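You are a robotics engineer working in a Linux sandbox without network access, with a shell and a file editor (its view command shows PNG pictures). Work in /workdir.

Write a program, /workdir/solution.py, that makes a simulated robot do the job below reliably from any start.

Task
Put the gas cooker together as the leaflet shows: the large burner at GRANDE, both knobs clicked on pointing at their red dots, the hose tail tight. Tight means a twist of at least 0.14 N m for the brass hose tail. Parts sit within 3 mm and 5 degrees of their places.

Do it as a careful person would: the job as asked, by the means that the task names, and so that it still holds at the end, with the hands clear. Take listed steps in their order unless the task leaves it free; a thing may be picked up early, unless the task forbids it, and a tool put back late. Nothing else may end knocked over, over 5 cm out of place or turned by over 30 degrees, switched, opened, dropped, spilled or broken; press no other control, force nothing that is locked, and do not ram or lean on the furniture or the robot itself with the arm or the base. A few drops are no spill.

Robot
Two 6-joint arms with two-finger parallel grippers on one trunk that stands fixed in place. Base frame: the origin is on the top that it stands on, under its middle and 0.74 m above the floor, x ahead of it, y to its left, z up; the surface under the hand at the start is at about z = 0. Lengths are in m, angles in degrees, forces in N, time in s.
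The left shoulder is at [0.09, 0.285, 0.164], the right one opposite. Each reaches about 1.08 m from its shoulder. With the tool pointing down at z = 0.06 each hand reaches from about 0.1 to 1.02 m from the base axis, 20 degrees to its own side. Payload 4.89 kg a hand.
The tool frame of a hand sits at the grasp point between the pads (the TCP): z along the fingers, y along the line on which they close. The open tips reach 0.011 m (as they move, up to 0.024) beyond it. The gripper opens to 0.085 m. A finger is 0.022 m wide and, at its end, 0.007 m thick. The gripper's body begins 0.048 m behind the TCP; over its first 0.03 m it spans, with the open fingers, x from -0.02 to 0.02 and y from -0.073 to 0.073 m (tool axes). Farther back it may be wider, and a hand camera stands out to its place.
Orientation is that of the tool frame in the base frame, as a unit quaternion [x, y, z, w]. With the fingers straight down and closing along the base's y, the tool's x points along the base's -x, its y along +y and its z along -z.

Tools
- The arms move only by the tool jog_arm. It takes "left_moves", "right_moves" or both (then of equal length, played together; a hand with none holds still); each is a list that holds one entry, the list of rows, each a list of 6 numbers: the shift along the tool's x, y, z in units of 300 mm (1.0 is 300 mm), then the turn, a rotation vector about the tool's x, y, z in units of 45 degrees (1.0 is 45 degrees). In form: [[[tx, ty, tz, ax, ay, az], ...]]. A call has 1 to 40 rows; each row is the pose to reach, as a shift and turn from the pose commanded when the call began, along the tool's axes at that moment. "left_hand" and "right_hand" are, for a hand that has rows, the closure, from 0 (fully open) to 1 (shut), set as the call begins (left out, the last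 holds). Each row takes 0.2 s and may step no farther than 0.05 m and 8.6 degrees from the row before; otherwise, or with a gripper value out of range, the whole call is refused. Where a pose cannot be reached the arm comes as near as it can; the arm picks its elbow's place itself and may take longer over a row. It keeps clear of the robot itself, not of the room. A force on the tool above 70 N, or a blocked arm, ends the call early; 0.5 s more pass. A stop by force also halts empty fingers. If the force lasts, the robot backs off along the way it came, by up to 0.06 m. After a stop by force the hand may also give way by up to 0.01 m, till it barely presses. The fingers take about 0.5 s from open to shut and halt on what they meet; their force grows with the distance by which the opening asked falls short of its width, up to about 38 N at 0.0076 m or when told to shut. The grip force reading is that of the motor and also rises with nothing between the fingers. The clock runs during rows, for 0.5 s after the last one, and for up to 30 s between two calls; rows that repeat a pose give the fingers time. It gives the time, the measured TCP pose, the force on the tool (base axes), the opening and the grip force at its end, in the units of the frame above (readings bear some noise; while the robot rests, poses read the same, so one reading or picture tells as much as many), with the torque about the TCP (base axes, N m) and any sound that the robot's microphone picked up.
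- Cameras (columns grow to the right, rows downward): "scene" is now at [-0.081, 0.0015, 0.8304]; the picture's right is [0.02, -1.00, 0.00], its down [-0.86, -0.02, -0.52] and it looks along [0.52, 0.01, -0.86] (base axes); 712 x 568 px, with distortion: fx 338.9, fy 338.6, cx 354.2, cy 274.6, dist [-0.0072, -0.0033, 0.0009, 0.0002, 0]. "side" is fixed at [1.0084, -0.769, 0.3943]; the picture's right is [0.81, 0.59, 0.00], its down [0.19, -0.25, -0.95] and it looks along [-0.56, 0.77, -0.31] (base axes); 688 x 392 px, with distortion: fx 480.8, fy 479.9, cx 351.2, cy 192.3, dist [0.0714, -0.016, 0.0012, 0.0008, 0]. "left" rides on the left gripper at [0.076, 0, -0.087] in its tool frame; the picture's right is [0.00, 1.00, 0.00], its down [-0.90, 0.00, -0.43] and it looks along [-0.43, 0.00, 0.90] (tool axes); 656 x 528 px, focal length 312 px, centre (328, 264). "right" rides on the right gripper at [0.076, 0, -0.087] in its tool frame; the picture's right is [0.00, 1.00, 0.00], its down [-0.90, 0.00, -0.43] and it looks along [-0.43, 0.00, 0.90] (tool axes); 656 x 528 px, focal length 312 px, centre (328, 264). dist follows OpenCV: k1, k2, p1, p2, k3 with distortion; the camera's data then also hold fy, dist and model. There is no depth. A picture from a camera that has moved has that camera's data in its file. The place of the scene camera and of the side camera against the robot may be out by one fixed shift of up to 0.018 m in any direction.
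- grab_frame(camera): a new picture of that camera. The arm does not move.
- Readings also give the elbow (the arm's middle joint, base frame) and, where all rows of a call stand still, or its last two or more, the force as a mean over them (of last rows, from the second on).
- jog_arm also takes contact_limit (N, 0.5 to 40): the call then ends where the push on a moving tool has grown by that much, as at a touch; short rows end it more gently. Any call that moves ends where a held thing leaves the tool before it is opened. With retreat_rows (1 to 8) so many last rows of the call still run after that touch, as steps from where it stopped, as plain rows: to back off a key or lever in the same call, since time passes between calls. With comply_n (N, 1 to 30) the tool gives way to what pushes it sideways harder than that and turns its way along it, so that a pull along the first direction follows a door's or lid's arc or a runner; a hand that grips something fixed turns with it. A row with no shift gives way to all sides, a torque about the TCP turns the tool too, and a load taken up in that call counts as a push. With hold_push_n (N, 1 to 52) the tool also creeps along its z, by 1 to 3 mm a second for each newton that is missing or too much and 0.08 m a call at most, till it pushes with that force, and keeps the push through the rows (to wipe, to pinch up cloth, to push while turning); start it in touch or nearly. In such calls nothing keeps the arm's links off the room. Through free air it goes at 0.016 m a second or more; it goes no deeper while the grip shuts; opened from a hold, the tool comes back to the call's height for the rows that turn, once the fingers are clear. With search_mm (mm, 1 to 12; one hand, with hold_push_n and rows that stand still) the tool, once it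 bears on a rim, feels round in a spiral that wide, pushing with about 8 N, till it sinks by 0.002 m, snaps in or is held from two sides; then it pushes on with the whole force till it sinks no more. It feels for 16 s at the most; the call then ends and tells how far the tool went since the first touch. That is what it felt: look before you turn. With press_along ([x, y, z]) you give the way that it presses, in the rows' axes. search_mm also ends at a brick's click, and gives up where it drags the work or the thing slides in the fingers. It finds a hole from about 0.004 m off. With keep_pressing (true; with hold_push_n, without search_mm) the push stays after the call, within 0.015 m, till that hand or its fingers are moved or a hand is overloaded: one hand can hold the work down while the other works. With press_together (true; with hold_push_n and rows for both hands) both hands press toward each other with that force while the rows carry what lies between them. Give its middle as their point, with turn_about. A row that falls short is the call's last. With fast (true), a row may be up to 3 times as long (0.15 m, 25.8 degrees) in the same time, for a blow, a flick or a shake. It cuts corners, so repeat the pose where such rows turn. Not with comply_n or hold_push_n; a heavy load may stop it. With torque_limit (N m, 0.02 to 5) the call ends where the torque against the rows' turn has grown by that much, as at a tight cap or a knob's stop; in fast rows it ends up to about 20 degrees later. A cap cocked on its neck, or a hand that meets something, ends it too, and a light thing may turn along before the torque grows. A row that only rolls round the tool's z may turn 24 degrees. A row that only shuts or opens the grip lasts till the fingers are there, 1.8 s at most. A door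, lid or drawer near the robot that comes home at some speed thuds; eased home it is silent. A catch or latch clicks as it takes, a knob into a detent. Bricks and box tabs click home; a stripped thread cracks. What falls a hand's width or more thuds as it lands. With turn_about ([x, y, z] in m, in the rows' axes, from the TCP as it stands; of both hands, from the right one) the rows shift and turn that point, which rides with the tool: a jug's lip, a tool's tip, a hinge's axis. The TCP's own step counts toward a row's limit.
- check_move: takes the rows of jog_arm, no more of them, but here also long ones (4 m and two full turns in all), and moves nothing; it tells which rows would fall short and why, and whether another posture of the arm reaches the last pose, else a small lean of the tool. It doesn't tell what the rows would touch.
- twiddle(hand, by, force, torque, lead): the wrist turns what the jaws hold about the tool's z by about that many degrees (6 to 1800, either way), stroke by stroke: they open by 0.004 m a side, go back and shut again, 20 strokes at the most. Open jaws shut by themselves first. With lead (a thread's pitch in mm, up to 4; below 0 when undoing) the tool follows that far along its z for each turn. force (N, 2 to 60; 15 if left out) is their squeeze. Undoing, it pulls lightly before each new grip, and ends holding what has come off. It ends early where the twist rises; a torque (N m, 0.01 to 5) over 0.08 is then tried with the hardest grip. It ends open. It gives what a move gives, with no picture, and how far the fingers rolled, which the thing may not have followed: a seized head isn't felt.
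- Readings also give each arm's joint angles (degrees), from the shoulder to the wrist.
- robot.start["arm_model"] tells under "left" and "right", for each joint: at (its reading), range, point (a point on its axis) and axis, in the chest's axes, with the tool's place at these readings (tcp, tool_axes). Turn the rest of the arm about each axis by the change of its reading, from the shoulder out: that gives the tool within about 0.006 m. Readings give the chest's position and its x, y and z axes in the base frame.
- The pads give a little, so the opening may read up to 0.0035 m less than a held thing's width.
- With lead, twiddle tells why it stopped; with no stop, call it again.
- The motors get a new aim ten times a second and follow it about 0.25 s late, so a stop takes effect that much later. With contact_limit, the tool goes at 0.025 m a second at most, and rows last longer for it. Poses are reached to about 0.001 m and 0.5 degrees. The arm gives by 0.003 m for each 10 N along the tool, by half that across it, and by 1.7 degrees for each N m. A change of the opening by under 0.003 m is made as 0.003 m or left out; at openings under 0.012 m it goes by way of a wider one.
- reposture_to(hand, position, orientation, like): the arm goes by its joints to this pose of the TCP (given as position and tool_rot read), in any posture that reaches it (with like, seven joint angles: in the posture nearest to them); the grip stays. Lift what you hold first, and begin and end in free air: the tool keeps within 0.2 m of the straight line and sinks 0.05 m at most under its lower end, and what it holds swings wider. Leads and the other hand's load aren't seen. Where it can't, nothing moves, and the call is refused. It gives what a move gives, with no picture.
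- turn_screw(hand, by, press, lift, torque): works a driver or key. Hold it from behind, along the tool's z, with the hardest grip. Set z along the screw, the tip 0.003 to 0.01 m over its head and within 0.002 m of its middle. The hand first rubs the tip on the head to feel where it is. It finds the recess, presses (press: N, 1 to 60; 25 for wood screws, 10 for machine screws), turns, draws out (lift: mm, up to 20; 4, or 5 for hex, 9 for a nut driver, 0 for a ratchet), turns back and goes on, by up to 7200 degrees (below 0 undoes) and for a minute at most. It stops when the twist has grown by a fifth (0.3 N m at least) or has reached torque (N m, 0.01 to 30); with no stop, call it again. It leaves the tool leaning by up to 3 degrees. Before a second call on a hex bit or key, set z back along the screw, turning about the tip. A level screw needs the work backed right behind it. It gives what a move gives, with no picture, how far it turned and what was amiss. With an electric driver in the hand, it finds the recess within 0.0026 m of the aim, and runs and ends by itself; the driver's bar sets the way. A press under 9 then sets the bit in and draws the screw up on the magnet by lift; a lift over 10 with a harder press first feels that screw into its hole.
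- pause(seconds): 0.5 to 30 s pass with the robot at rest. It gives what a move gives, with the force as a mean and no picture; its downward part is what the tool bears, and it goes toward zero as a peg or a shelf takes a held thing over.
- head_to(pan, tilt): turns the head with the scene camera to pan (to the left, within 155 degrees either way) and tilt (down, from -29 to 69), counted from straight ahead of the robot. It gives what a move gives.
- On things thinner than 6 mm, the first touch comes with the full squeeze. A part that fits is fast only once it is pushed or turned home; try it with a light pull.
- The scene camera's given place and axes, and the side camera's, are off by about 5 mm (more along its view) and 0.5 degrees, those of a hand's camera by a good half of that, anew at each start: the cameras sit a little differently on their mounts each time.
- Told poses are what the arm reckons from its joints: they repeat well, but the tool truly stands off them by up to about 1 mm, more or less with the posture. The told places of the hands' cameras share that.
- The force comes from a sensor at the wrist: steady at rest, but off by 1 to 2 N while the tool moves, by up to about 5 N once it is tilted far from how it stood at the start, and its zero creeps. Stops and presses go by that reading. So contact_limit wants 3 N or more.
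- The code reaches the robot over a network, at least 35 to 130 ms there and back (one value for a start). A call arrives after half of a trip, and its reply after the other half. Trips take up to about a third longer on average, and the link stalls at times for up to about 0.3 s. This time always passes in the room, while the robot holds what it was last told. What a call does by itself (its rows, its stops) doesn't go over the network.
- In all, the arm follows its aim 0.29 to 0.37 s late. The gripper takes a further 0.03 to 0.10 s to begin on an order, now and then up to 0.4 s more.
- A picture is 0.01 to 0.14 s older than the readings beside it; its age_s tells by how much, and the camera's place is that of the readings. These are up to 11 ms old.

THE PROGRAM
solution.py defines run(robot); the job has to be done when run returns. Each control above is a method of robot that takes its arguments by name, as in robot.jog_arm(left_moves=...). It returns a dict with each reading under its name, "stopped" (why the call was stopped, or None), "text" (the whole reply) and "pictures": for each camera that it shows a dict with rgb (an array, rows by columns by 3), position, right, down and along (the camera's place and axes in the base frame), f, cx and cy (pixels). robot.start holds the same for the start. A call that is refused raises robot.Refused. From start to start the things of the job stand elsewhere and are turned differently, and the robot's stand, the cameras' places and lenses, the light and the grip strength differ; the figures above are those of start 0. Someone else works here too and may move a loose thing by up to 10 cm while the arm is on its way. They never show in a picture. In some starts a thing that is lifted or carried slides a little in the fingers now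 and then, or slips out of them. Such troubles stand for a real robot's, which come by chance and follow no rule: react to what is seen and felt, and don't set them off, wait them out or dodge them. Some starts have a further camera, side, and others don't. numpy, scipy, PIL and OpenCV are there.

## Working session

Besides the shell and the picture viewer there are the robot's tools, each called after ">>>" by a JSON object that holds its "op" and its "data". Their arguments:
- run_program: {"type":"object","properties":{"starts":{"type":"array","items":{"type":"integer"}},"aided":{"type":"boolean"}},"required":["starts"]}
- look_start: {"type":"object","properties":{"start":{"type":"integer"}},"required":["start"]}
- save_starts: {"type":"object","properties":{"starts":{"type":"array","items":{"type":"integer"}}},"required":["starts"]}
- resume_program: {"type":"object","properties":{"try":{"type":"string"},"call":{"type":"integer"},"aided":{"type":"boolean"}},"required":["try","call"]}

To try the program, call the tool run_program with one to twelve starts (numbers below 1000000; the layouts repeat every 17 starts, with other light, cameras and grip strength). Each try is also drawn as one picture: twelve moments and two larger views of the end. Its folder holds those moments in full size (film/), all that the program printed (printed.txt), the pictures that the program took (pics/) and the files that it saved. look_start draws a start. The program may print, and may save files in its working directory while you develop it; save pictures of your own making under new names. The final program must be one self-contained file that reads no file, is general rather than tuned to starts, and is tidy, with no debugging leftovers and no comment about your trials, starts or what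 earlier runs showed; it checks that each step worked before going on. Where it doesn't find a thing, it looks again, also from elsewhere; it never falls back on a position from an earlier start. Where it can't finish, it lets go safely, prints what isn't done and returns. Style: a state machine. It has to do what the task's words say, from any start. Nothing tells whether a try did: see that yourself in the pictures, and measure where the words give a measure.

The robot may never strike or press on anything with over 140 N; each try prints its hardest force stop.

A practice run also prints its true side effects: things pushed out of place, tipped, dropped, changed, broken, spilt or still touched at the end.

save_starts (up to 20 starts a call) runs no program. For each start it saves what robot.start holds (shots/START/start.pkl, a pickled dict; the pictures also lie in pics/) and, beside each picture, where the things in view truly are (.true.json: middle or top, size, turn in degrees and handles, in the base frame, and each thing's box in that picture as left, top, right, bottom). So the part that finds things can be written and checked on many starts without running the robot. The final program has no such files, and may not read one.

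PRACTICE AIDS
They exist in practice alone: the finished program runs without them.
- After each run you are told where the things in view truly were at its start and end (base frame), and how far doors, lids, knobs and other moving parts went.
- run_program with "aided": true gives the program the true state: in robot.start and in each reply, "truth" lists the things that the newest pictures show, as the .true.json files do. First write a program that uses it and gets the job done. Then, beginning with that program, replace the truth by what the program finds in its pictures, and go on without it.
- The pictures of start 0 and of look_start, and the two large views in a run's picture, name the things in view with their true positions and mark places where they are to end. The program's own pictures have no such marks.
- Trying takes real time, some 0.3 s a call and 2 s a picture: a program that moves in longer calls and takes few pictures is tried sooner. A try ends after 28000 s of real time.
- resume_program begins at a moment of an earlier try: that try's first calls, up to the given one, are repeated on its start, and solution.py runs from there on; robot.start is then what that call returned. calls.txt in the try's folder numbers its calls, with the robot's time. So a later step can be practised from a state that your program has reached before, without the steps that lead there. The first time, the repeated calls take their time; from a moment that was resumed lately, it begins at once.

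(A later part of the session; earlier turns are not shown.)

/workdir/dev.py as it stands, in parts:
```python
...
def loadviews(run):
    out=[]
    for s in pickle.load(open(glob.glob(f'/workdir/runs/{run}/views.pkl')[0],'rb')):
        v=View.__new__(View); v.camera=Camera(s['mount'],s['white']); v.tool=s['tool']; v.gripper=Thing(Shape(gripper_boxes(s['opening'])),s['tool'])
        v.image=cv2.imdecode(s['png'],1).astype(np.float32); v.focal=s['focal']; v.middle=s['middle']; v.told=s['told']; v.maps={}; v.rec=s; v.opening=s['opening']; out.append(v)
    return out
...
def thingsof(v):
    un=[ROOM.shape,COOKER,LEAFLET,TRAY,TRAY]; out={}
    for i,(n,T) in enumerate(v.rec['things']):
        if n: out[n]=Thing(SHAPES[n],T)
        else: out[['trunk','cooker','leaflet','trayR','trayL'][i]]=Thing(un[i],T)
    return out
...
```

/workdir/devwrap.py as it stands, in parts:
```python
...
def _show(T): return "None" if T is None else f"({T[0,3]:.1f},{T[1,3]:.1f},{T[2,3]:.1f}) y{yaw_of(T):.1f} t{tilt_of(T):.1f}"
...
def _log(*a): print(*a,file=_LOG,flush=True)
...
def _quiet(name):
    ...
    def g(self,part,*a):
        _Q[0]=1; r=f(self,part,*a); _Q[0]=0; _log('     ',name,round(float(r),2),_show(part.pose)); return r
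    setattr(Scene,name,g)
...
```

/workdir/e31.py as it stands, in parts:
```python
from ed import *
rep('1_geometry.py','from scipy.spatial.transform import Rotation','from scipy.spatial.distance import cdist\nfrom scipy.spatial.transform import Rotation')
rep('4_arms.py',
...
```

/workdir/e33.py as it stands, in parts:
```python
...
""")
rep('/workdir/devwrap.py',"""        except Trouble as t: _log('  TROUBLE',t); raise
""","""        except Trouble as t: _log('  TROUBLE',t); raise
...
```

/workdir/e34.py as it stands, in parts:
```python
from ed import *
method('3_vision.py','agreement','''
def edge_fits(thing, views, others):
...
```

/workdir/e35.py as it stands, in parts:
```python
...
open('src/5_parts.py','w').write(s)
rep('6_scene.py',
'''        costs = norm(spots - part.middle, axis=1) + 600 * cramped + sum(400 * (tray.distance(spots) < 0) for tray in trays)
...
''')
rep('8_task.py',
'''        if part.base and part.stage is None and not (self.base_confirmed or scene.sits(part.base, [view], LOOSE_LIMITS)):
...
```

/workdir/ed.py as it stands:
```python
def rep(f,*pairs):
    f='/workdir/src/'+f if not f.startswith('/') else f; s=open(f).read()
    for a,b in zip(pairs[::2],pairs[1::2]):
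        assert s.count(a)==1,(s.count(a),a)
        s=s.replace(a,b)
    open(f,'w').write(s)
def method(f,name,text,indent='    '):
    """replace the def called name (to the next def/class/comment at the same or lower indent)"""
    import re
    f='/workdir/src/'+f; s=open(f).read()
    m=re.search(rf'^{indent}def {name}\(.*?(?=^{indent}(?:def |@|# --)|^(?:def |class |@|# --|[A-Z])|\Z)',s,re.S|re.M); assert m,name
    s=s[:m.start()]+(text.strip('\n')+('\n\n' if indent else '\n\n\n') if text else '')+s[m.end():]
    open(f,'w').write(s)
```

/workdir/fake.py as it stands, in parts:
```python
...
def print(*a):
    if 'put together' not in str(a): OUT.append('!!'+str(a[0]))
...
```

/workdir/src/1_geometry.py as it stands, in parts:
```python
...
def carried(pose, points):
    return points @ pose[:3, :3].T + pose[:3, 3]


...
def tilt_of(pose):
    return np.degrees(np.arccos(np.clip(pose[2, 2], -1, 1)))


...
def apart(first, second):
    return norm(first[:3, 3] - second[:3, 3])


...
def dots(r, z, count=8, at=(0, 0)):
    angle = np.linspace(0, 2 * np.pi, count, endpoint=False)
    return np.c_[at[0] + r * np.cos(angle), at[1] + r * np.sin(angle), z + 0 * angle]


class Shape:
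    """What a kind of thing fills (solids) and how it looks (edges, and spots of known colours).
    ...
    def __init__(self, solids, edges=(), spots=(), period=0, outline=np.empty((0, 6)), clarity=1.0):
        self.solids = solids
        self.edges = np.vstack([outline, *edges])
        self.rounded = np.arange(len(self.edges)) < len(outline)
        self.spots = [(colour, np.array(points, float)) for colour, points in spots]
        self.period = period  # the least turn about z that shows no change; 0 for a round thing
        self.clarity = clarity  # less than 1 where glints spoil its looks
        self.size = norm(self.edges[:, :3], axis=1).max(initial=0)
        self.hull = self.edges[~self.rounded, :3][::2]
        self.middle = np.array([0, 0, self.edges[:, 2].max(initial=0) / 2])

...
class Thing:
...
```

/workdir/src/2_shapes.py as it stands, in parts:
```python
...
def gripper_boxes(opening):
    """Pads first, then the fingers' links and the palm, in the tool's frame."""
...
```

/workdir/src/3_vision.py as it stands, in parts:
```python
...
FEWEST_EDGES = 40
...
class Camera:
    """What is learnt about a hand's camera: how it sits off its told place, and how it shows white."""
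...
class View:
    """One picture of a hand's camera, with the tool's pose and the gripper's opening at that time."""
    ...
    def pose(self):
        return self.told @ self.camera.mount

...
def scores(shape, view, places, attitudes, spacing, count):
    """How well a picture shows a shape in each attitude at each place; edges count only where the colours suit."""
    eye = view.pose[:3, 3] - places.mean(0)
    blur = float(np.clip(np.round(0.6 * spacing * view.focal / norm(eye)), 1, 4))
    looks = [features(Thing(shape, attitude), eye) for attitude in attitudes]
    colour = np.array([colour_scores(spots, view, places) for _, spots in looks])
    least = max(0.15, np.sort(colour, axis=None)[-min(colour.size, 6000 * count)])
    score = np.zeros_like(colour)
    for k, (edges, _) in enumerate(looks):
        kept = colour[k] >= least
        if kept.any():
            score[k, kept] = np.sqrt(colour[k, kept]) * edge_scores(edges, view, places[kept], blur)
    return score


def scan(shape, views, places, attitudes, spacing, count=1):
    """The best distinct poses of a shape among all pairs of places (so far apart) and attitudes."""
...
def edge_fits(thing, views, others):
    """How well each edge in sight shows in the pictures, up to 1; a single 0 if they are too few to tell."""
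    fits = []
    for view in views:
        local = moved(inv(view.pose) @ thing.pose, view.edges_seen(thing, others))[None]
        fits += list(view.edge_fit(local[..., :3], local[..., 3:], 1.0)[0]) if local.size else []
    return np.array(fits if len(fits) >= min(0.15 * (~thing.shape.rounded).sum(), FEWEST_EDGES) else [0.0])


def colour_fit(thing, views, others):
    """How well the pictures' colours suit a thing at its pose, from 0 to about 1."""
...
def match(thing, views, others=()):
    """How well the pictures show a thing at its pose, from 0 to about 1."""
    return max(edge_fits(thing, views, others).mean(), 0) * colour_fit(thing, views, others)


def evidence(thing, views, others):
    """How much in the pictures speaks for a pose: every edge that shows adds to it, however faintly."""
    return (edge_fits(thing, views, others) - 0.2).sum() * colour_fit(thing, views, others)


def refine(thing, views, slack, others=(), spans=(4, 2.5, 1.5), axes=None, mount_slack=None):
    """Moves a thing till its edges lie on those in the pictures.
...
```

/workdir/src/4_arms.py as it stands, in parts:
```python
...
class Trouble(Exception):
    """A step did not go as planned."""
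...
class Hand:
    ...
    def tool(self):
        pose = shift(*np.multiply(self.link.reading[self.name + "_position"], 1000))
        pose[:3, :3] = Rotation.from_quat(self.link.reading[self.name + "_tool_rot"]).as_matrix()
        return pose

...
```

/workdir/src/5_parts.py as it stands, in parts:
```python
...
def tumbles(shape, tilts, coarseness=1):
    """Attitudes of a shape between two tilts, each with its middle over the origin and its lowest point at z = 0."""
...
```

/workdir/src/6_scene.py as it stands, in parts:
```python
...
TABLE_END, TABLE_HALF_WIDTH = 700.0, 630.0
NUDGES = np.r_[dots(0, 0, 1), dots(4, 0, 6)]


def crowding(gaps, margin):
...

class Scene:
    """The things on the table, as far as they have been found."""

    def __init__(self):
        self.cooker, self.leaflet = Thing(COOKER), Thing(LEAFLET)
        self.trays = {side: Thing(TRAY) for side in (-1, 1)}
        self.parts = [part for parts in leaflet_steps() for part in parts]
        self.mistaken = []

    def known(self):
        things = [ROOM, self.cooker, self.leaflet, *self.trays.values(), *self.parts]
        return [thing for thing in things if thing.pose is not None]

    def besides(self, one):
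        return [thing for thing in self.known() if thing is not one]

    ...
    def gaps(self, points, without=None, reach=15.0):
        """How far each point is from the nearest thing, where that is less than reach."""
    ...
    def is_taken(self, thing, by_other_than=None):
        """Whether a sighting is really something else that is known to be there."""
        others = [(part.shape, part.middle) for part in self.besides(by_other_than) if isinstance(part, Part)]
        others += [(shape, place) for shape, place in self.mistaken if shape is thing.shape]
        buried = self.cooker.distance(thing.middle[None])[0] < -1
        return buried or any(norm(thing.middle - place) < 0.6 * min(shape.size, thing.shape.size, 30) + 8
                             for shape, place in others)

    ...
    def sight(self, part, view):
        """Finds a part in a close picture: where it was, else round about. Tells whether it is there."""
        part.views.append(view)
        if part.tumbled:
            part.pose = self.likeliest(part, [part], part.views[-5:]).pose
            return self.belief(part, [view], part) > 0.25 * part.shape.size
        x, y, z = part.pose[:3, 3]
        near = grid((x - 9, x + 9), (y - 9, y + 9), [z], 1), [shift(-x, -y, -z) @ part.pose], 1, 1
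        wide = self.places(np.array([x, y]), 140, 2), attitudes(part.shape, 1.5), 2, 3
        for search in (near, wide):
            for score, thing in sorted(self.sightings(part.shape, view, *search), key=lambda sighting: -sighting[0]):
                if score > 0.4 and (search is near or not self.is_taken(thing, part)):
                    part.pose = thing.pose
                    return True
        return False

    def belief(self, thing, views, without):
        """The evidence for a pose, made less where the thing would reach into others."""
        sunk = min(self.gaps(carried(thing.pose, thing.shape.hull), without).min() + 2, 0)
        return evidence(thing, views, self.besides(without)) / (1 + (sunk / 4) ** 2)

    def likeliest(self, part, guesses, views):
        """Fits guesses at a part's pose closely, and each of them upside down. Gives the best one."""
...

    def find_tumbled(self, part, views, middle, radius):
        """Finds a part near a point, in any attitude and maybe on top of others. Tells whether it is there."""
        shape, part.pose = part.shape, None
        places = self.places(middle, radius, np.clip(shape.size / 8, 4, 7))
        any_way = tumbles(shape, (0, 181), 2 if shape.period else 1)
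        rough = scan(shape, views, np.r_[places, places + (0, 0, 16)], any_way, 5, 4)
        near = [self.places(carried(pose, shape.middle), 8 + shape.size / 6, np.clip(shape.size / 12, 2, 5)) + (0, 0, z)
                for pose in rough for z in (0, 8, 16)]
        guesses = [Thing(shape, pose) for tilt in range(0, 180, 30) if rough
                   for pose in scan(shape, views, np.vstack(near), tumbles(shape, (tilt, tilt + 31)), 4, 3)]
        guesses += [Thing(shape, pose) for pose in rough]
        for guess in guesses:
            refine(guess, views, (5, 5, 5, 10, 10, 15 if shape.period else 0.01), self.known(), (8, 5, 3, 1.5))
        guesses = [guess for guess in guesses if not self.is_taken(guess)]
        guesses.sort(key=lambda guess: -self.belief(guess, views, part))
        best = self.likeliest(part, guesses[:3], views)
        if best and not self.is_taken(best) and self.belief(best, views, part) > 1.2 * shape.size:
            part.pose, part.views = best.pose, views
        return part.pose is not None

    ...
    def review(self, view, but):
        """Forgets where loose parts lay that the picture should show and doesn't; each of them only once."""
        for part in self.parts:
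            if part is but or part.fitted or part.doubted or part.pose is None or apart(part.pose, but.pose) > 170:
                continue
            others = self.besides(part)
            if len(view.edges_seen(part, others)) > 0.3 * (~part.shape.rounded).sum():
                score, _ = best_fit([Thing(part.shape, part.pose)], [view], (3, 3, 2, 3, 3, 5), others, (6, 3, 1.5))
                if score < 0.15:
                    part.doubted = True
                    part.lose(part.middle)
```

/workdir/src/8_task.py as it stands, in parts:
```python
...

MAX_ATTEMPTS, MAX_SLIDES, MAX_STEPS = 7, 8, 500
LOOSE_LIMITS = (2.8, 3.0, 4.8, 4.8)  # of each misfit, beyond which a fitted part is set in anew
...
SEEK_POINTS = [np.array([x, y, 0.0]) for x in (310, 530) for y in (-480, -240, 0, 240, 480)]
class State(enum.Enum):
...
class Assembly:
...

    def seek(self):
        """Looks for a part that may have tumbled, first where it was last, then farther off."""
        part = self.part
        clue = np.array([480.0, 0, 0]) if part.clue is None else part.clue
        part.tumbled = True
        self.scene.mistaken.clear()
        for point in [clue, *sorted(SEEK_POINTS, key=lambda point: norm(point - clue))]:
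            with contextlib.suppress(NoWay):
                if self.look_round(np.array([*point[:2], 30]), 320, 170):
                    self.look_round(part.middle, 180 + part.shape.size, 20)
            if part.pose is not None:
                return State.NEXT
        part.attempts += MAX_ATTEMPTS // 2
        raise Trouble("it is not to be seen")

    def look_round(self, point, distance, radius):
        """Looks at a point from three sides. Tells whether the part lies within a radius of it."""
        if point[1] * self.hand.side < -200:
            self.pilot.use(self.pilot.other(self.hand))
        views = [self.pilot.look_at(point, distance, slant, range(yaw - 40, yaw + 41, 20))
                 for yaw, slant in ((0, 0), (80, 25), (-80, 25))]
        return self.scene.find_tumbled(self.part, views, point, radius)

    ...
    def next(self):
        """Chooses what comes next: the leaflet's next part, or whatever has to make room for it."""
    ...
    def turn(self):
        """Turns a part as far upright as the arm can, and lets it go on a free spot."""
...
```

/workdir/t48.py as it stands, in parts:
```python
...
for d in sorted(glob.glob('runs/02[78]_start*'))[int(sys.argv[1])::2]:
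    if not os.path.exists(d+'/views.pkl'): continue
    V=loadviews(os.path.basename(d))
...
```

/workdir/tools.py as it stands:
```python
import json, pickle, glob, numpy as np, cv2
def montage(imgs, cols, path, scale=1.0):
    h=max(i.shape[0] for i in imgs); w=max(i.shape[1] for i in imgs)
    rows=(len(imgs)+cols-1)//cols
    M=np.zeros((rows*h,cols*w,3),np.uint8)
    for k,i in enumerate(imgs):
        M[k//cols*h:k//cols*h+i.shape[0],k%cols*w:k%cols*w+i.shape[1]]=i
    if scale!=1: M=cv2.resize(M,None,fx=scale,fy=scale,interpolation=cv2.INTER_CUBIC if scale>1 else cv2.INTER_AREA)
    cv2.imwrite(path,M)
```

```bash
cd /workdir; cat hook_tumble.py; cat hook_drop.py | head -50; sed -n 1,14p t15.py | cut -c1-220; ls -la runs/01[0-9]*/views.pkl runs/02[01]*/views.pkl 2>/dev/null | awk '{printf "%s:%d ", $9, $5/1e6}' | sed 's/runs\///g; s/\/views.pkl//g'
```

```text
import os,re
def DEVHOOK(a):
    m=re.search(r'start(\d+)',os.getcwd()); k=int(m.group(1)) if m else 0
    _log('CWD',os.getcwd())
    sets={1:(6,10,12),2:(4,11,12),3:(0,3,8),4:(7,10,11),5:(12,),6:(10,)}
    todo=[a.scene.parts[i] for i in sets.get(k//1000,())]
    carry=a.carry; rng=np.random.default_rng(k)
    def c():
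        part,p=a.part,a.pilot
        if part not in todo: return carry()
        todo.remove(part); _ST[0]='HOOK'
        th=rng.choice([95,115,125]); opts=[]
        for rank,spot in enumerate(a.scene.free_spots(part)[:4]):
            for yaw in range(0,360,30):
                for sg in (1,-1):
                    for h in (60,90,120):
                        for t in (th,th-20):
                            T=turn(z=yaw)@DOWN@turn(y=sg*t); c=carried(T@p.hold,part.shape.middle)
                            T=shift(spot[0]-c[0],spot[1]-c[1],h+spot[2])@T
                            opts.append((rank+h/30+(th-t)/4+p.effort(T)/200,T))
        c,T=cheapest(opts,lambda T,_:p.passing_risk(T,85)+p.risk(T,85,part,10),25)
        if T is None: return carry()
        p.travel(T); _log('DROP tilt',tilt_of(T@p.hold),T[:3,3]); a.origin=a.hand.tool; a.hand.grip(85)
        raise Dropped('hook')
    a.carry=c
def run(robot):
    a=_A[0]=Assembly(robot); p=a.pilot; s=a.scene
    rng=np.random.default_rng(int(abs(robot.start['left_position'][0])*1e4))
    try:
        a.survey()
        order=[q for sh in (SUPPORT,DISH) for q in s.parts if q.shape is sh]
        order+=[q for q in s.parts if q.shape not in (SUPPORT,DISH)]
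        for part in order:
            side=int(np.sign(part.pose[1,3])); a.part=part
            y0=s.trays[side].pose[1,3]
            spot={SUPPORT:(390,y0+side*210),DISH:(460,side*75+s.cooker.pose[1,3]),KNOB:(530,y0-side*50),TAIL:(500,y0+side*190)}.get(part.shape)
            if spot is None: spot={'head':(540,y0+side*50),'ring':(450,y0+side*60),'cap':(380,y0+side*50)}[part.name.split()[-1]]
            try:
                p.use(p.hands['left' if side>0 else 'right'])
                a.find(); a.approach(); a.take()
                th=rng.choice([75,95,115,115]); opts=[]
                for yaw in range(0,360,15):
                    for sg in (1,-1):
                        for h in (60,90,120,150):
                            for t in (th,th-20):
                                T=turn(z=yaw)@DOWN@turn(y=sg*t); c=carried(T@p.hold,part.shape.edges[:,:3].mean(0))
                                T=shift(spot[0]-c[0],spot[1]-c[1],h+(66 if part.shape is DISH else 0))@T
                                opts.append((h/30+(th-t)/4+p.effort(T)/200,T))
                c,T=cheapest(opts,lambda T,_:p.passing_risk(T,85)+p.risk(T,85,part,10),20)
                p.travel(T); _log('DROP tilt',tilt_of(T@p.hold),T[2,3]); p.load=None; a.hand.grip(85); a.hand.straight(shift(z=60)@a.hand.tool@shift(z=-40))
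                part.pose=shift(*spot,66 if part.shape is DISH else 3); _ST[0]='SEEK '+part.name
                for yaw,slant in ((0,0),(70,25),(-70,25)):
                    p.look_at(part.pose[:3,3],300,slant,[yaw,yaw+20,yaw-20])
                _log('TRUTH',[t for t in a.link.reading.get('truth',[]) if part.name.split()[-1] in t['name']])
            except Trouble as t:
                _log('  TROUBLE',t); p.load=None
                try: a.hand.grip(85); a.hand.straight(shift(z=60)@a.hand.tool)
                except Trouble: pass
    finally: pickle.dump(_SH,open('views.pkl','wb'))
from dev import *
import sys
D=[]
for k in (9,11,15):
    vs=loadviews(f'020_start{k}'); g={}
    for v in vs:
        if v.rec['state'].startswith('SEEK'): g.setdefault(v.rec['state'][5:],[]).append(v)
    D+=[(k,n,x) for n,x in g.items()]
if __name__=='__main__':
    ims=[]
    for k,n,x in D:
        v=x[0]; P=thingsof(v)[n].pose[:3,3]; im=overlay(v,[],P=P,half=150 if 'dish' in n or 'supp' in n else 80,size=210,draw=False); cv2.putText(im,f'{len(ims)} {n.split()[-1]}',(3,14),0,0.5,(0,0,255),1); ims.append(im)
    while len(ims)%7: ims.append(0*ims[0])
    cv2.imwrite('view/a.png',np.vstack([np.hstack(ims[i:i+7]) for i in range(0,len(ims),7)]))
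011_start1:22 012_start1:33 013_start1:9 016_start0:8 016_start1:34 016_start3:7 016_start4:8 016_start5:7 018_start0:8 018_start14:6 018_start3:40 018_start4:8 018_start6:27 018_start8:8 019_start12:36 019_start13:32 019_start14:31 019_start15:31 019_start16:33 019_start24:35 019_start26:33 019_start27:40 019_start4:37 019_start6:31 019_start8:40 020_start11:33 020_start15:28 020_start9:33 021_start1005:39 021_start17:34 021_start21:34 021_start30:35 021_start31:21 
```

```bash
cd /workdir; cat > mkset.py <<'E'
from dev import *
import os
RES=pickle.load(open('tumbled_ref.pkl','rb')); D=[]
def rec(v): return v.rec
for k in (9,11,15):
    g={}
    for v in loadviews(f'020_start{k}'):
        if v.rec['state'].startswith('SEEK'): g.setdefault(v.rec['state'][5:],[]).append(v)
    done=[]
    for n,x in g.items():
        things={a:t.pose for a,t in thingsof(x[0]).items()}; mid=things[n][:3,3]
        for m in done: things[m]=RES.get((k,m))
        done.append(n); D.append(dict(run=k,name=n,recs=[v.rec for v in x],things=things,mid=mid,ref=RES.get((k,n)),radius=170))
def aim(v):
    d=v.tool[:3,:3]@carried(turn(y=-11),np.array([0,0,1.])); e=v.pose[:3,3]; return e+d*(30-e[2])/d[2]
for d in sorted(glob.glob('runs/02[2789]_start*')):
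    if not os.path.exists(d+'/views.pkl') or 'find_tumbled' not in open(d+'/log.txt').read(): continue
    V=loadviews(os.path.basename(d))
    for i,v in enumerate(V):
        st=v.rec['state']
        if st.startswith('SEEK') and not V[i-1].rec['state'].startswith('SEEK'):
            n=st[5:]; j=next((j for j in range(i,len(V)) if V[j].rec['state']=='APPROACH '+n),None)
            if d.endswith('136') and i>45: j=79
            if j is None: continue
            D.append(dict(run=d[5:],i=i,name=n,recs=[w.rec for w in V[i:i+3]],things={a:t.pose for a,t in thingsof(v).items()},mid=aim(v),ref=thingsof(V[j])[n].pose,radius=170))
pickle.dump(D,open('seekset.pkl','wb')); print(len(D))
E
python3 mkset.py; cat > t49.py <<'E'
from dev import *
import sys,dev
D=pickle.load(open('seekset.pkl','rb'))
def mk(s):
    v=View.__new__(View); v.camera=Camera(s['mount'],s['white']); v.tool=s['tool']; v.gripper=Thing(Shape(gripper_boxes(s['opening'])),s['tool'])
    v.image=cv2.imdecode(s['png'],1).astype(np.float32); v.focal=s['focal']; v.middle=s['middle']; v.told=s['told']; v.maps={}; return v
def scene_of(th):
    s=Scene(); s.cooker.pose,s.leaflet.pose=th['cooker'],th['leaflet']; s.trays[-1].pose,s.trays[1].pose=th.get('trayR'),th.get('trayL')
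    for p in s.parts: p.pose=th.get(p.name)
    return s
def work(a):
    i,neg=a; d=D[i]; s=scene_of(d['things']); p=[q for q in s.parts if q.name==d['name']][0]; x=[mk(r) for r in d['recs']]; ref=d['ref']
    if ref is None: return f'{i} no ref'
    if neg: s.mistaken.append((p.shape,carried(ref,p.shape.middle)))
    B=[]; lk=s.likeliest; s.likeliest=lambda *a:(B.append(lk(*a)),B[-1])[1]
    t0=time.time(); ok=s.find_tumbled(p,x,d['mid'],170); b=B[-1] if B else None
    if b is None: return f'{i} {neg} nothing'
    o=s.besides(p); same=norm(ref[:3,2]-b.pose[:3,2])<0.2 and apart(ref,b.pose)<5
    return (f"{i} {'NEG' if neg else ''} {d['name'].split()[-1]} {'yes' if ok else 'NOT'} {'ok' if same else 'DIFF %.0f %.0f'%(norm(b.middle-carried(ref,p.shape.middle)),norm((d['mid']-ref[:3,3])[:2]))} t{tilt_of(b.pose):.0f} b{s.belief(b,x,p)/p.shape.size:.1f} m{match(b,x,o):.2f} "
       +' '.join(f'{match(b,[v],o):.2f}' for v in x)+f" gap{s.gaps(carried(b.pose,p.shape.hull),p).min():.0f} {time.time()-t0:.0f}s")
if __name__=='__main__':
    import multiprocessing as mp; cv2.setNumThreads(1)
    neg=sys.argv[1]=='neg'; idx=list(map(int,sys.argv[2:])) or range(len(D))
    with mp.Pool(2) as pool:
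        for l in pool.imap(work,[(i,neg) for i in idx],1): print(l,flush=True)
E
export OMP_NUM_THREADS=1 OPENBLAS_NUM_THREADS=1; (python3 t49.py pos > /tmp/pos.txt 2>&1; python3 t49.py neg > /tmp/neg.txt 2>&1); paste /tmp/pos.txt /tmp/neg.txt
```

```text
50
Still running in the background as job /tmp/bash_jobs.1000/a3f0bae036c9 (pid 4348).
```

```bash
sleep 200; paste /tmp/pos.txt /tmp/neg.txt | expand -t 66
```

```text
0  support yes ok t8 b4.6 m0.65 0.65 0.69 0.59 gap-0 75s          0 NEG support NOT DIFF 205 126 t168 b0.0 m0.07 0.07 0.12 0.02 gap-9 74s
1  support yes ok t7 b5.2 m0.70 0.66 0.73 0.70 gap0 74s           1 NEG support NOT DIFF 26 124 t110 b0.2 m0.10 0.06 0.08 0.14 gap2 73s
2  dish yes ok t8 b8.0 m0.69 0.71 0.70 0.66 gap-1 19s             2 NEG dish NOT DIFF 130 31 t51 b1.1 m0.48 0.15 0.74 0.67 gap-7 17s
3  dish yes ok t8 b7.5 m0.66 0.66 0.64 0.69 gap1 20s              3 NEG dish NOT DIFF 161 59 t52 b1.1 m0.51 0.20 0.73 0.77 gap-7 17s
4  head yes ok t1 b9.1 m0.80 0.86 0.79 0.76 gap0 12s              4 NEG head NOT DIFF 204 33 t95 b0.7 m0.28 0.13 0.10 0.54 gap15 11s
5  head yes ok t1 b10.1 m0.77 0.82 0.73 0.76 gap-0 13s            5 NEG head yes DIFF 204 37 t131 b2.6 m0.46 0.10 0.56 0.62 gap1 13s
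6  ring yes ok t1 b12.6 m0.82 0.84 0.83 0.78 gap-1 17s            6 NEG ring NOT DIFF 39 38 t70 b0.8 m0.14 0.01 0.34 0.11 gap4 17s
7  cap yes ok t11 b5.1 m0.67 0.83 0.60 0.61 gap-2 14s             7 NEG cap NOT DIFF 138 21 t51 b0.3 m0.21 0.29 0.14 0.00 gap-2 14s
8  cap yes ok t167 b5.3 m0.53 0.61 0.49 0.50 gap1 16s             8 NEG cap NOT DIFF 39 57 t73 b0.2 m0.16 0.00 0.35 0.16 gap1 16s
9  knob yes DIFF 3 26 t124 b5.7 m0.64 0.62 0.65 0.65 gap0 27s     9 NEG knob NOT DIFF 122 26 t55 b0.2 m0.13 0.09 0.22 0.11 gap-7 28s
10  knob yes ok t178 b5.0 m0.69 0.72 0.72 0.61 gap-0 27s          10 NEG knob NOT DIFF 123 32 t59 b0.1 m0.12 0.09 0.09 0.20 gap-9 28s
11  tail yes ok t104 b2.6 m0.53 0.54 0.45 0.58 gap1 10s           11 NEG tail NOT DIFF 199 23 t149 b0.4 m0.34 0.54 0.00 0.18 gap-2 11s
12  support yes ok t8 b4.5 m0.63 0.64 0.61 0.68 gap-0 73s         12 NEG support NOT DIFF 199 119 t174 b0.1 m0.07 0.05 0.15 0.03 gap-2 68s
13  support yes ok t7 b6.2 m0.68 0.63 0.72 0.69 gap0 72s          13 NEG support NOT DIFF 193 76 t156 b0.1 m0.08 0.15 0.04 0.09 gap2 68s
14  dish yes ok t5 b5.9 m0.57 0.55 0.48 0.68 gap-1 16s            14 NEG dish yes DIFF 75 47 t53 b1.2 m0.50 0.21 0.69 0.75 gap-6 16s
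15  dish yes ok t7 b7.7 m0.68 0.63 0.64 0.77 gap-0 19s            15 NEG dish NOT DIFF 156 52 t28 b2.5 m0.36 0.63 0.23 0.23 gap-1 16s
16  head yes ok t0 b8.4 m0.76 0.82 0.75 0.72 gap-0 13s            16 NEG head NOT DIFF 188 30 t131 b1.1 m0.32 0.05 0.38 0.43 gap-1 11s
17  head yes ok t1 b9.0 m0.71 0.75 0.67 0.72 gap-0 13s            17 NEG head NOT DIFF 191 36 t131 b1.1 m0.33 0.12 0.49 0.31 gap-4 11s
18  ring yes ok t3 b12.9 m0.84 0.90 0.80 0.81 gap-2 18s           18 NEG ring NOT DIFF 38 28 t64 b0.4 m0.11 0.01 0.08 0.26 gap16 15s
19  ring yes ok t2 b9.9 m0.79 0.78 0.75 0.83 gap-0 15s            19 NEG ring NOT DIFF 19 30 t11 b1.1 m0.17 0.07 0.01 0.75 gap15 13s
20  cap yes ok t1 b5.0 m0.69 0.79 0.70 0.60 gap0 15s              20 NEG cap yes DIFF 58 25 t80 b1.5 m0.40 0.22 0.42 0.51 gap-3 14s
21  cap yes DIFF 4 162 t13 b4.4 m0.54 0.56 0.68 0.39 gap-2 17s    21 NEG cap NOT DIFF 21 162 t46 b1.5 m0.30 0.40 0.47 0.08 gap9 15s
22  knob yes ok t178 b5.5 m0.70 0.70 0.68 0.72 gap1 41s           22 True nothing
23  knob yes ok t126 b6.2 m0.69 0.66 0.74 0.67 gap0 29s           23 NEG knob NOT DIFF 141 25 t52 b1.1 m0.21 0.09 0.31 0.28 gap-1 25s
24  tail yes ok t105 b4.3 m0.80 0.74 0.86 0.77 gap1 12s           24 NEG tail NOT DIFF 150 17 t22 b0.5 m0.31 0.29 0.00 0.31 gap-3 12s
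25  support yes ok t7 b5.0 m0.64 0.64 0.63 0.65 gap0 72s          25 NEG support NOT DIFF 218 104 t170 b0.2 m0.06 0.04 0.09 0.04 gap-2 68s
26  dish yes ok t8 b7.8 m0.70 0.64 0.68 0.76 gap-1 16s            26 NEG dish yes DIFF 76 114 t46 b2.0 m0.40 0.16 0.62 0.55 gap-1 16s
27  dish yes ok t7 b7.8 m0.70 0.69 0.70 0.70 gap-0 18s            27 NEG dish yes DIFF 178 51 t47 b1.4 m0.36 0.16 0.49 0.51 gap-2 14s
28  head yes ok t0 b8.7 m0.78 0.76 0.75 0.84 gap0 14s             28 NEG head yes DIFF 183 26 t117 b1.5 m0.35 0.15 0.40 0.37 gap1 11s
29  head yes ok t0 b10.3 m0.78 0.83 0.74 0.76 gap-1 13s           29 NEG head yes DIFF 212 41 t131 b1.7 m0.36 0.00 0.42 0.59 gap12 11s
30  ring yes ok t1 b12.6 m0.82 0.83 0.81 0.81 gap-1 17s           30 NEG ring NOT DIFF 20 38 t36 b0.7 m0.13 0.06 0.02 0.43 gap6 14s
31  cap yes ok t3 b4.9 m0.66 0.70 0.58 0.73 gap-2 14s             31 NEG cap NOT DIFF 89 17 t98 b0.7 m0.27 0.21 0.34 0.30 gap-0 14s
32  cap yes ok t22 b3.2 m0.40 0.46 0.45 0.29 gap-0 16s            32 NEG cap NOT DIFF 64 53 t103 b0.5 m0.19 0.19 0.13 0.24 gap-2 15s
33  cap yes ok t12 b4.1 m0.65 0.66 0.66 0.63 gap-2 14s            33 NEG cap yes DIFF 178 1 t121 b1.4 m0.34 0.31 0.41 0.31 gap-1 14s
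34  knob yes ok t1 b6.9 m0.75 0.75 0.77 0.73 gap1 24s             34 NEG knob NOT DIFF 15 92 t80 b1.4 m0.27 0.36 0.16 0.29 gap8 23s
35  ring yes ok t2 b11.0 m0.85 0.86 0.82 0.86 gap-1 15s           35 NEG ring NOT DIFF 167 2 t137 b0.5 m0.13 0.16 0.14 0.12 gap-3 13s
36  ring yes ok t1 b10.6 m0.84 0.84 0.81 0.86 gap0 17s            36 NEG ring NOT DIFF 20 2 t11 b1.6 m0.21 0.08 0.04 0.79 gap15 14s
37  cap yes DIFF 4 22 t5 b3.4 m0.55 0.68 0.35 0.66 gap-2 16s      37 NEG cap NOT DIFF 182 22 t49 b1.0 m0.26 0.22 0.23 0.33 gap6 13s
38  knob yes ok t117 b3.5 m0.47 0.50 0.47 0.44 gap-2 29s          38 NEG knob NOT DIFF 151 28 t61 b0.5 m0.16 0.22 0.01 0.24 gap-2 30s
39  knob yes ok t0 b6.9 m0.74 0.75 0.74 0.72 gap1 25s             39 NEG knob NOT DIFF 121 18 t68 b0.1 m0.06 0.09 0.04 0.08 gap-6 23s
40  ring yes ok t33 b6.3 m0.57 0.55 0.46 0.71 gap-1 15s           40 NEG ring NOT DIFF 131 16 t69 b0.5 m0.16 0.22 0.27 0.05 gap-4 13s
41  cap yes ok t21 b3.5 m0.44 0.50 0.48 0.34 gap-1 18s            41 NEG cap NOT DIFF 153 25 t64 b1.2 m0.25 0.27 0.25 0.20 gap-2 14s
42  head yes ok t1 b8.0 m0.72 0.70 0.73 0.74 gap0 20s             42 NEG head yes DIFF 36 35 t58 b1.7 m0.37 0.39 0.30 0.45 gap-1 19s
43  dish yes ok t0 b9.2 m0.76 0.76 0.68 0.86 gap-0 17s            43 NEG dish yes DIFF 130 12 t129 b1.4 m0.35 0.12 0.56 0.47 gap14 13s
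44  support yes ok t0 b7.4 m0.72 0.71 0.74 0.72 gap-0 81s         44 NEG support NOT DIFF 44 27 t153 b0.4 m0.12 0.08 0.13 0.15 gap17 73s
45  support yes ok t4 b7.6 m0.72 0.71 0.71 0.73 gap1 80s          45 NEG support NOT DIFF 170 9 t58 b0.5 m0.12 0.30 0.05 0.08 gap13 71s
46  head yes ok t1 b10.1 m0.80 0.81 0.82 0.76 gap0 21s            46 NEG head yes DIFF 182 2 t54 b1.8 m0.37 0.31 0.37 0.41 gap-1 16s
47  head yes ok t1 b10.0 m0.79 0.80 0.80 0.77 gap0 21s            47 NEG head yes DIFF 180 2 t46 b1.3 m0.31 0.12 0.46 0.32 gap3 16s
48  head yes DIFF 167 178 t73 b1.6 m0.37 0.49 0.17 0.30 gap-2 17s 48 NEG head yes DIFF 167 178 t73 b1.6 m0.37 0.49 0.17 0.30 gap-2 16s
49  head yes ok t0 b8.6 m0.83 0.82 0.86 0.82 gap0 18s             49 NEG head NOT DIFF 133 160 t53 b1.0 m0.32 0.29 0.34 0.00 gap-0 14s
```

```bash
cd /workdir; cat > t50.py <<'E'
exec(open('t49.py').read().split('def work')[0])
def rough(i,dx,dy):
    d=D[i]; s=scene_of(d['things']); p=[q for q in s.parts if q.name==d['name']][0]; x=[mk(r) for r in d['recs']]; ref=d['ref']; shape=p.shape; p.pose=None
    sp=np.clip(shape.size / 8, 4, 7)
    places = s.places(d['mid']+(dx*sp,dy*sp,0), 170, sp); P=np.r_[places, places + (0, 0, 16)]
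    A=tumbles(shape, (0, 181), 2 if shape.period else 1); t0=time.time()
    S=np.array([scores(shape,v,P,A,5,4) for v in x]); near=norm(P[:,:2]-carried(ref,shape.middle)[:2],axis=1)<8
    T=S.sum(0); k,n=np.unravel_index((T*near).argmax(),T.shape); true=T[k,n]; T[:,norm(P[:,:2]-P[n,:2],axis=1)<0.6*shape.size]=0; o=[]
    for _ in range(4):
        k2,n2=np.unravel_index(T.argmax(),T.shape); o.append(T.max()); T[:,norm(P[:,:2]-P[n2,:2],axis=1)<0.6*shape.size]=0
    return f"{i} {d['name'].split()[-1]} true {true:.2f} {S[:,k,n]} t{tilt_of(A[k]):.0f} false {np.array(o)} {time.time()-t0:.0f}s"
if __name__=='__main__':
    import multiprocessing as mp; cv2.setNumThreads(1)
    with mp.Pool(2) as pool:
        for l in pool.starmap(rough,[(int(i),*o) for i in sys.argv[1:] for o in ((0,0),(.5,0),(0,.5),(.5,.5))]): print(l)
E
export OMP_NUM_THREADS=1 OPENBLAS_NUM_THREADS=1; python3 t50.py 47 42 4 43 11 41; python3 -c "
import pickle;D=pickle.load(open('/workdir/seekset.pkl','rb'));print(D[47]['mid'],D[47]['ref'][:3,3],{k:(None if v is None else v[:3,3].round().tolist()) for k,v in D[47]['things'].items()})"; sed -n 308,330p runs/029_start136/log.txt | cut -c1-150
```

```text
47 head true 2.25 [0.7  0.76 0.79] t0 false [1.12 1.11 1.05 0.96] 4s
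47 head true 1.45 [0.78 0.67 0.  ] t15 false [1.1  1.01 0.96 0.89] 4s
47 head true 1.54 [0.75 0.79 0.  ] t0 false [1.09 1.09 1.   0.9 ] 4s
47 head true 1.19 [0.64 0.55 0.  ] t30 false [1.08 1.03 0.92 0.88] 4s
42 head true 2.01 [0.61 0.74 0.65] t15 false [1.4  1.37 1.26 1.18] 9s
42 head true 1.76 [0.55 0.68 0.53] t0 false [1.41 1.39 1.36 1.25] 9s
42 head true 1.82 [0.52 0.62 0.67] t15 false [1.33 1.31 1.25 1.23] 9s
42 head true 1.34 [0.65 0.69 0.  ] t0 false [1.41 1.35 1.28 1.27] 9s
4 head true 2.35 [0.82 0.77 0.76] t15 false [0.74 0.7  0.65 0.6 ] 3s
4 head true 2.21 [0.77 0.71 0.73] t0 false [0.74 0.73 0.72 0.63] 3s
4 head true 2.32 [0.83 0.8  0.68] t15 false [0.78 0.74 0.61 0.61] 3s
4 head true 2.24 [0.8  0.75 0.7 ] t0 false [0.79 0.75 0.69 0.65] 3s
43 dish true 2.17 [0.65 0.68 0.83] t0 false [1.2  0.86 0.84 0.84] 2s
43 dish true 2.12 [0.66 0.63 0.84] t12 false [1.18 0.77 0.77 0.76] 2s
43 dish true 2.35 [0.68 0.77 0.9 ] t0 false [0.88 0.86 0.85 0.84] 2s
43 dish true 2.24 [0.65 0.7  0.9 ] t0 false [0.78 0.78 0.77 0.76] 2s
11 tail true 0.89 [0.27 0.21 0.41] t105 false [0.47 0.35 0.22 0.2 ] 2s
11 tail true 0.89 [0.3  0.23 0.36] t105 false [0.37 0.28 0.25 0.2 ] 2s
11 tail true 0.72 [0.32 0.22 0.18] t105 false [0.47 0.29 0.19 0.18] 2s
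11 tail true 0.77 [0.24 0.25 0.28] t105 false [0.42 0.28 0.21 0.2 ] 2s
41 cap true 0.95 [0.38 0.25 0.31] t0 false [1.23 1.08 1.07 0.91] 4s
41 cap true 0.91 [0.35 0.33 0.24] t15 false [1.2  1.16 1.08 0.88] 4s
41 cap true 0.96 [0.39 0.29 0.28] t0 false [1.2  1.09 1.05 1.  ] 4s
41 cap true 1.03 [0.34 0.38 0.32] t15 false [1.22 1.14 1.08 0.93] 4s
[ 533.99215807 -273.51307726   30.        ] [ 535.74275349 -274.55285707    4.97444039] {'trunk': [0.0, 0.0, 0.0], 'cooker': [519.0, -22.0, 0.0], 'leaflet': [276.0, -12.0, 0.0], 'trayR': [499.0, -352.0, 0.0], 'trayL': [485.0, 298.0, 0.0], "the large burner's drip dish": [499.0, -112.0, 66.0], "the small burner's drip dish": [488.0, 64.0, 66.0], 'the small burner head': [489.0, 64.0, 67.0], 'the large flame ring': [453.0, -280.0, 3.0], 'the small flame ring': [443.0, 224.0, 2.0], 'the small burner cap': [447.0, -26.0, 65.0], 'the large burner cap': [261.0, -309.0, 3.0], "the large burner's pan support": [422.0, -401.0, 4.0], "the small burner's pan support": [406.0, 344.0, 3.0], "the large burner's knob": [615.0, -266.0, 3.0], "the small burner's knob": [605.0, 219.0, 3.0], 'the hose tail': [628.0, 277.0, 3.0]}
   #162 t325 jog r n4 {'contact_limit': 15} [ 535.  -274.8   55.8] F [-0.5, -1.2, -1.3] Tz -0.01 w 53.4 pan 1.4 j7 61.9 
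CARRY the large burner head cpu 82
   #163 t326 jog r n3  [ 534.7 -274.7  109.8] F [-1.0, -0.3, -0.4] Tz -0.02 w 5.1 pan 1.4 j7 61.9 ['stopped in row 3 (right hand): the held thing left
  TROUBLE stopped in row 3 (right hand): the held thing left the tool; the commanded pose is now the measured one
RECOVER the large burner head cpu 82
   #164 t328 jog r n7  [ 534.7 -274.7  154.8] F [-0.5, 0.2, -0.3] Tz -0.01 w 0.0 pan 1.4 j7 61.9 
NEXT the large burner head cpu 82
SEEK the large burner head cpu 82
   #165 t330 jog r n4 {'right_hand': 0.0} [ 579.1 -311.7  250.1] F [-0.8, -0.3, -0.8] Tz -0.02 w 84.6 pan -5.8 j7 33.8 
   #166 look 50
   #167 t333 jog r n12 {'right_hand': 0.0} [ 503.7 -300.6  254.3] F [-0.2, -1.0, 0.7] Tz 0.02 w 84.6 pan -7.6 j7 -46.8 
   #168 look 51
   #169 t336 jog r n11 {'right_hand': 0.0} [ 503.7 -248.   254.1] F [-0.8, 0.0, 1.7] Tz 0.01 w 84.6 pan 10.2 j7 49.5 
   #170 look 52
      find_tumbled 1.0 (573.8,-138.1,99.7) y2.3 t49.0
   #171 t352 jog r n5 {'right_hand': 0.0} [ 626.6 -175.5  222.4] F [-0.8, -1.2, -0.1] Tz -0.03 w 84.6 pan 7.6 j7 47.1 
   #172 look 53
   #173 t356 jog r n12 {'right_hand': 0.0} [ 586.  -135.3  236.9] F [-1.9, -0.6, 0.4] Tz -0.02 w 84.6 pan 12.7 j7 -26.6 
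   #174 look 54
   #175 t359 jog r n11 {'right_hand': 0.0} [ 585.6 -139.3  236.3] F [0.2, -0.3, 0.7] Tz 0.0 w 84.6 pan 20.1 j7 59.5 
   #176 look 55
      find_tumbled 1.0 (594.4,-127.7,89.8) y4.0 t61.5
NEXT the large burner head cpu 108
```

```bash
cd /workdir; cat > e37.py <<'E'
from ed import *
rep('3_vision.py',"least = max(0.15, np.sort(colour, axis=None)[-min(colour.size, 6000 * count)])","least = np.clip(np.sort(colour, axis=None)[-min(colour.size, 6000 * count)], 0.15, 0.8)",
'''    """How much in the pictures speaks for a pose: every edge that shows adds to it, however faintly."""
    return (edge_fits(thing, views, others) - 0.2).sum() * colour_fit(thing, views, others)
''','''    """How much in the pictures speaks for a pose: every edge that shows adds to it, a clear picture about 0.3."""
    return (edge_fits(thing, views, others) - 0.2).sum() / thing.shape.sharp * colour_fit(thing, views, others)
''',
"min(0.15 * (~thing.shape.rounded).sum(), FEWEST_EDGES)","min(0.15 * thing.shape.sharp, FEWEST_EDGES)")
rep('1_geometry.py',"""        self.spots = [(colour""","""        self.sharp = len(self.edges) - len(outline)  # how many of the edge points are not rounded
        self.spots = [(colour""")
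rep('6_scene.py',"0.3 * (~part.shape.rounded).sum()","0.3 * part.shape.sharp",
"return self.belief(part, [view], part) > 0.25 * part.shape.size","return self.belief(part, [view], part) > LIKELY / 4",
"NUDGES = np.r_[dots(0, 0, 1), dots(4, 0, 6)]\n","NUDGES = np.r_[dots(0, 0, 1), dots(4, 0, 6)]\nLIKELY, CERTAIN = 0.2, 0.45  # degrees of belief, from three pictures\n",
'''class Scene:
''','''@dataclass(order=True)
class Find:
    """A pose that a tumbled part may have, with the pictures that speak for it."""
    belief: float = 0.0
    thing: Thing = field(default=None, compare=False)
    views: list = field(default=None, compare=False)


class Scene:
''')
method('6_scene.py','find_tumbled','''
    def find_tumbled(self, part, views, middle, radius):
        """The best find of a missing part near a point, in any attitude and maybe on top of others."""
        shape = part.shape
        places = self.places(middle, radius, np.clip(shape.size / 8, 4, 7))
        any_way = tumbles(shape, (0, 181), 2 if shape.period else 1)
        rough = [Thing(shape, pose) for pose in scan(shape, views, np.r_[places, places + (0, 0, 16)], any_way, 5, 7)]
        rough = [guess for guess in rough if not self.is_taken(guess)][:5]
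        near = [self.places(guess.middle, 8 + shape.size / 6, np.clip(shape.size / 12, 2, 5)) + (0, 0, z)
                for guess in rough for z in (0, 8, 16)]
        guesses = rough + [Thing(shape, pose) for tilt in range(0, 180, 30) if rough
                           for pose in scan(shape, views, np.vstack(near), tumbles(shape, (tilt, tilt + 31)), 4, 3)]
        for guess in guesses:
            refine(guess, views, (5, 5, 5, 10, 10, 15 if shape.period else 0.01), self.known(), (8, 5, 3, 1.5))
        guesses = [guess for guess in guesses if not self.is_taken(guess)]
        guesses.sort(key=lambda guess: -self.belief(guess, views, part))
        best = self.likeliest(part, guesses[:3], views)
        return Find(self.belief(best, views, part), best, views) if best and not self.is_taken(best) else Find()
''')
method('8_task.py','seek','''
    def seek(self):
        """Looks for a part that may have tumbled, first where it was last, then farther off."""
        part, best = self.part, Find()
        clue = np.array([480.0, 0, 0]) if part.clue is None else part.clue
        part.tumbled = True
        self.scene.mistaken.clear()
        for point in [clue, *sorted(SEEK_POINTS, key=lambda point: norm(point - clue))]:
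            with contextlib.suppress(NoWay):
                find = self.look_round(np.array([*point[:2], 30]), 320, 170)
                if find.belief > LIKELY:
                    best = max(best, self.look_round(find.thing.middle, 180 + part.shape.size, 20))
            if best.belief > CERTAIN:
                break
        if best.belief < LIKELY:
            part.attempts += MAX_ATTEMPTS // 2
            raise Trouble("it is not to be seen")
        part.pose, part.views = best.thing.pose, best.views
        return State.NEXT
''')
rep('8_task.py','"""Looks at a point from three sides. Tells whether the part lies within a radius of it."""','"""Looks at a point from three sides. Gives the best find of the part within a radius of it."""',
"MAX_STEPS = 7, 8, 500","MAX_STEPS = 11, 8, 500")
rep('/workdir/devwrap.py',"_log('     ',name,round(float(r),2),_show(part.pose))","_log('     ',name,*((round(float(r.belief),2),_show(r.thing and r.thing.pose)) if isinstance(r,Find) else (round(float(r),2),_show(part.pose))))")
rep('/workdir/t49.py',"t0=time.time(); ok=s.find_tumbled(p,x,d['mid'],170);","p.pose=None; t0=time.time(); ok=s.find_tumbled(p,x,d['mid']+(2.2,2.2,0),d['radius']).belief>CERTAIN;","s.belief(b,x,p)/p.shape.size:.1f","s.belief(b,x,p):.2f")
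rep('/workdir/mkset.py',"""ref=thingsof(V[j])[n].pose,radius=170))
""","""ref=thingsof(V[j])[n].pose,radius=170))
            C.append(dict(D[-1],recs=[w.rec for w in V[i+3:i+6]],mid=thingsof(V[i+3])[n].middle,radius=20))
""","D=[]","D=[]; C=[]","dump(D,","dump(D+C,")
E
python3 e37.py && ./build.sh final && python3 lint.py && ./build.sh && python3 mkset.py; export OMP_NUM_THREADS=1 OPENBLAS_NUM_THREADS=1; python3 t49.py pos $(seq 59 -1 46) 43 42 41 40 39 38 37 33 32 24 23 22 21 14 11 10 9 8 0 > /tmp/pos.txt 2>&1; cat /tmp/pos.txt
```

```text
1976 solution.py
2044 solution.py
50
59  head yes ok t0 b1.24 m0.74 0.77 0.72 0.71 gap1 12s
58  cap yes ok t21 b0.70 m0.50 0.46 0.56 0.45 gap-1 15s
57  ring yes ok t33 b0.80 m0.62 0.59 0.58 0.68 gap-1 13s
56  knob yes ok t1 b1.05 m0.75 0.73 0.78 0.74 gap0 24s
55  knob yes ok t118 b0.71 m0.56 0.52 0.57 0.60 gap-2 40s
54  cap yes ok t10 b0.78 m0.52 0.64 0.34 0.62 gap-1 13s
53  ring yes ok t1 b1.06 m0.76 0.78 0.71 0.79 gap-0 15s
52  ring yes ok t0 b1.07 m0.77 0.81 0.73 0.78 gap-0 14s
51  knob yes ok t0 b0.98 m0.71 0.68 0.70 0.76 gap1 25s
50  cap yes ok t3 b0.72 m0.62 0.80 0.51 0.60 gap-2 11s
49  head yes ok t0 b1.10 m0.83 0.82 0.86 0.82 gap0 19s
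48  head NOT DIFF 165 178 t73 b0.20 m0.36 0.49 0.19 0.30 gap-3 22s
47  head yes ok t1 b1.29 m0.79 0.80 0.80 0.76 gap0 24s
46  head yes ok t1 b1.30 m0.80 0.81 0.82 0.76 gap0 24s
43  dish yes ok t0 b1.45 m0.76 0.76 0.68 0.86 gap-0 18s
42  head yes ok t1 b1.23 m0.72 0.70 0.73 0.74 gap0 30s
41  cap yes ok t21 b0.60 m0.44 0.50 0.48 0.34 gap-1 18s
40  ring yes ok t33 b0.73 m0.57 0.55 0.46 0.71 gap-1 15s
39  knob yes ok t0 b1.09 m0.74 0.75 0.74 0.72 gap1 26s
38  knob yes ok t117 b0.56 m0.47 0.50 0.48 0.45 gap-2 39s
37  cap yes ok t5 b0.65 m0.55 0.68 0.36 0.65 gap-2 15s
33  cap yes ok t12 b0.78 m0.65 0.66 0.66 0.62 gap-2 14s
32  cap yes ok t22 b0.54 m0.40 0.46 0.45 0.29 gap-0 16s
24  tail yes ok t105 b1.27 m0.79 0.74 0.86 0.77 gap1 11s
23  knob yes ok t126 b0.98 m0.69 0.66 0.74 0.67 gap0 34s
22  knob yes ok t178 b0.87 m0.70 0.70 0.68 0.73 gap1 29s
21  cap yes DIFF 4 162 t13 b0.75 m0.54 0.56 0.69 0.39 gap-2 16s
14  dish yes ok t5 b0.93 m0.57 0.55 0.48 0.68 gap-1 18s
11  tail yes ok t104 b0.81 m0.56 0.59 0.49 0.59 gap1 10s
10  knob yes ok t178 b0.79 m0.68 0.72 0.72 0.61 gap-0 29s
9  knob yes DIFF 3 26 t124 b0.90 m0.64 0.62 0.65 0.64 gap0 31s
8  cap yes ok t167 b0.90 m0.53 0.61 0.50 0.50 gap0 14s
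0  support yes ok t8 b0.72 m0.65 0.65 0.69 0.59 gap0 66s
```

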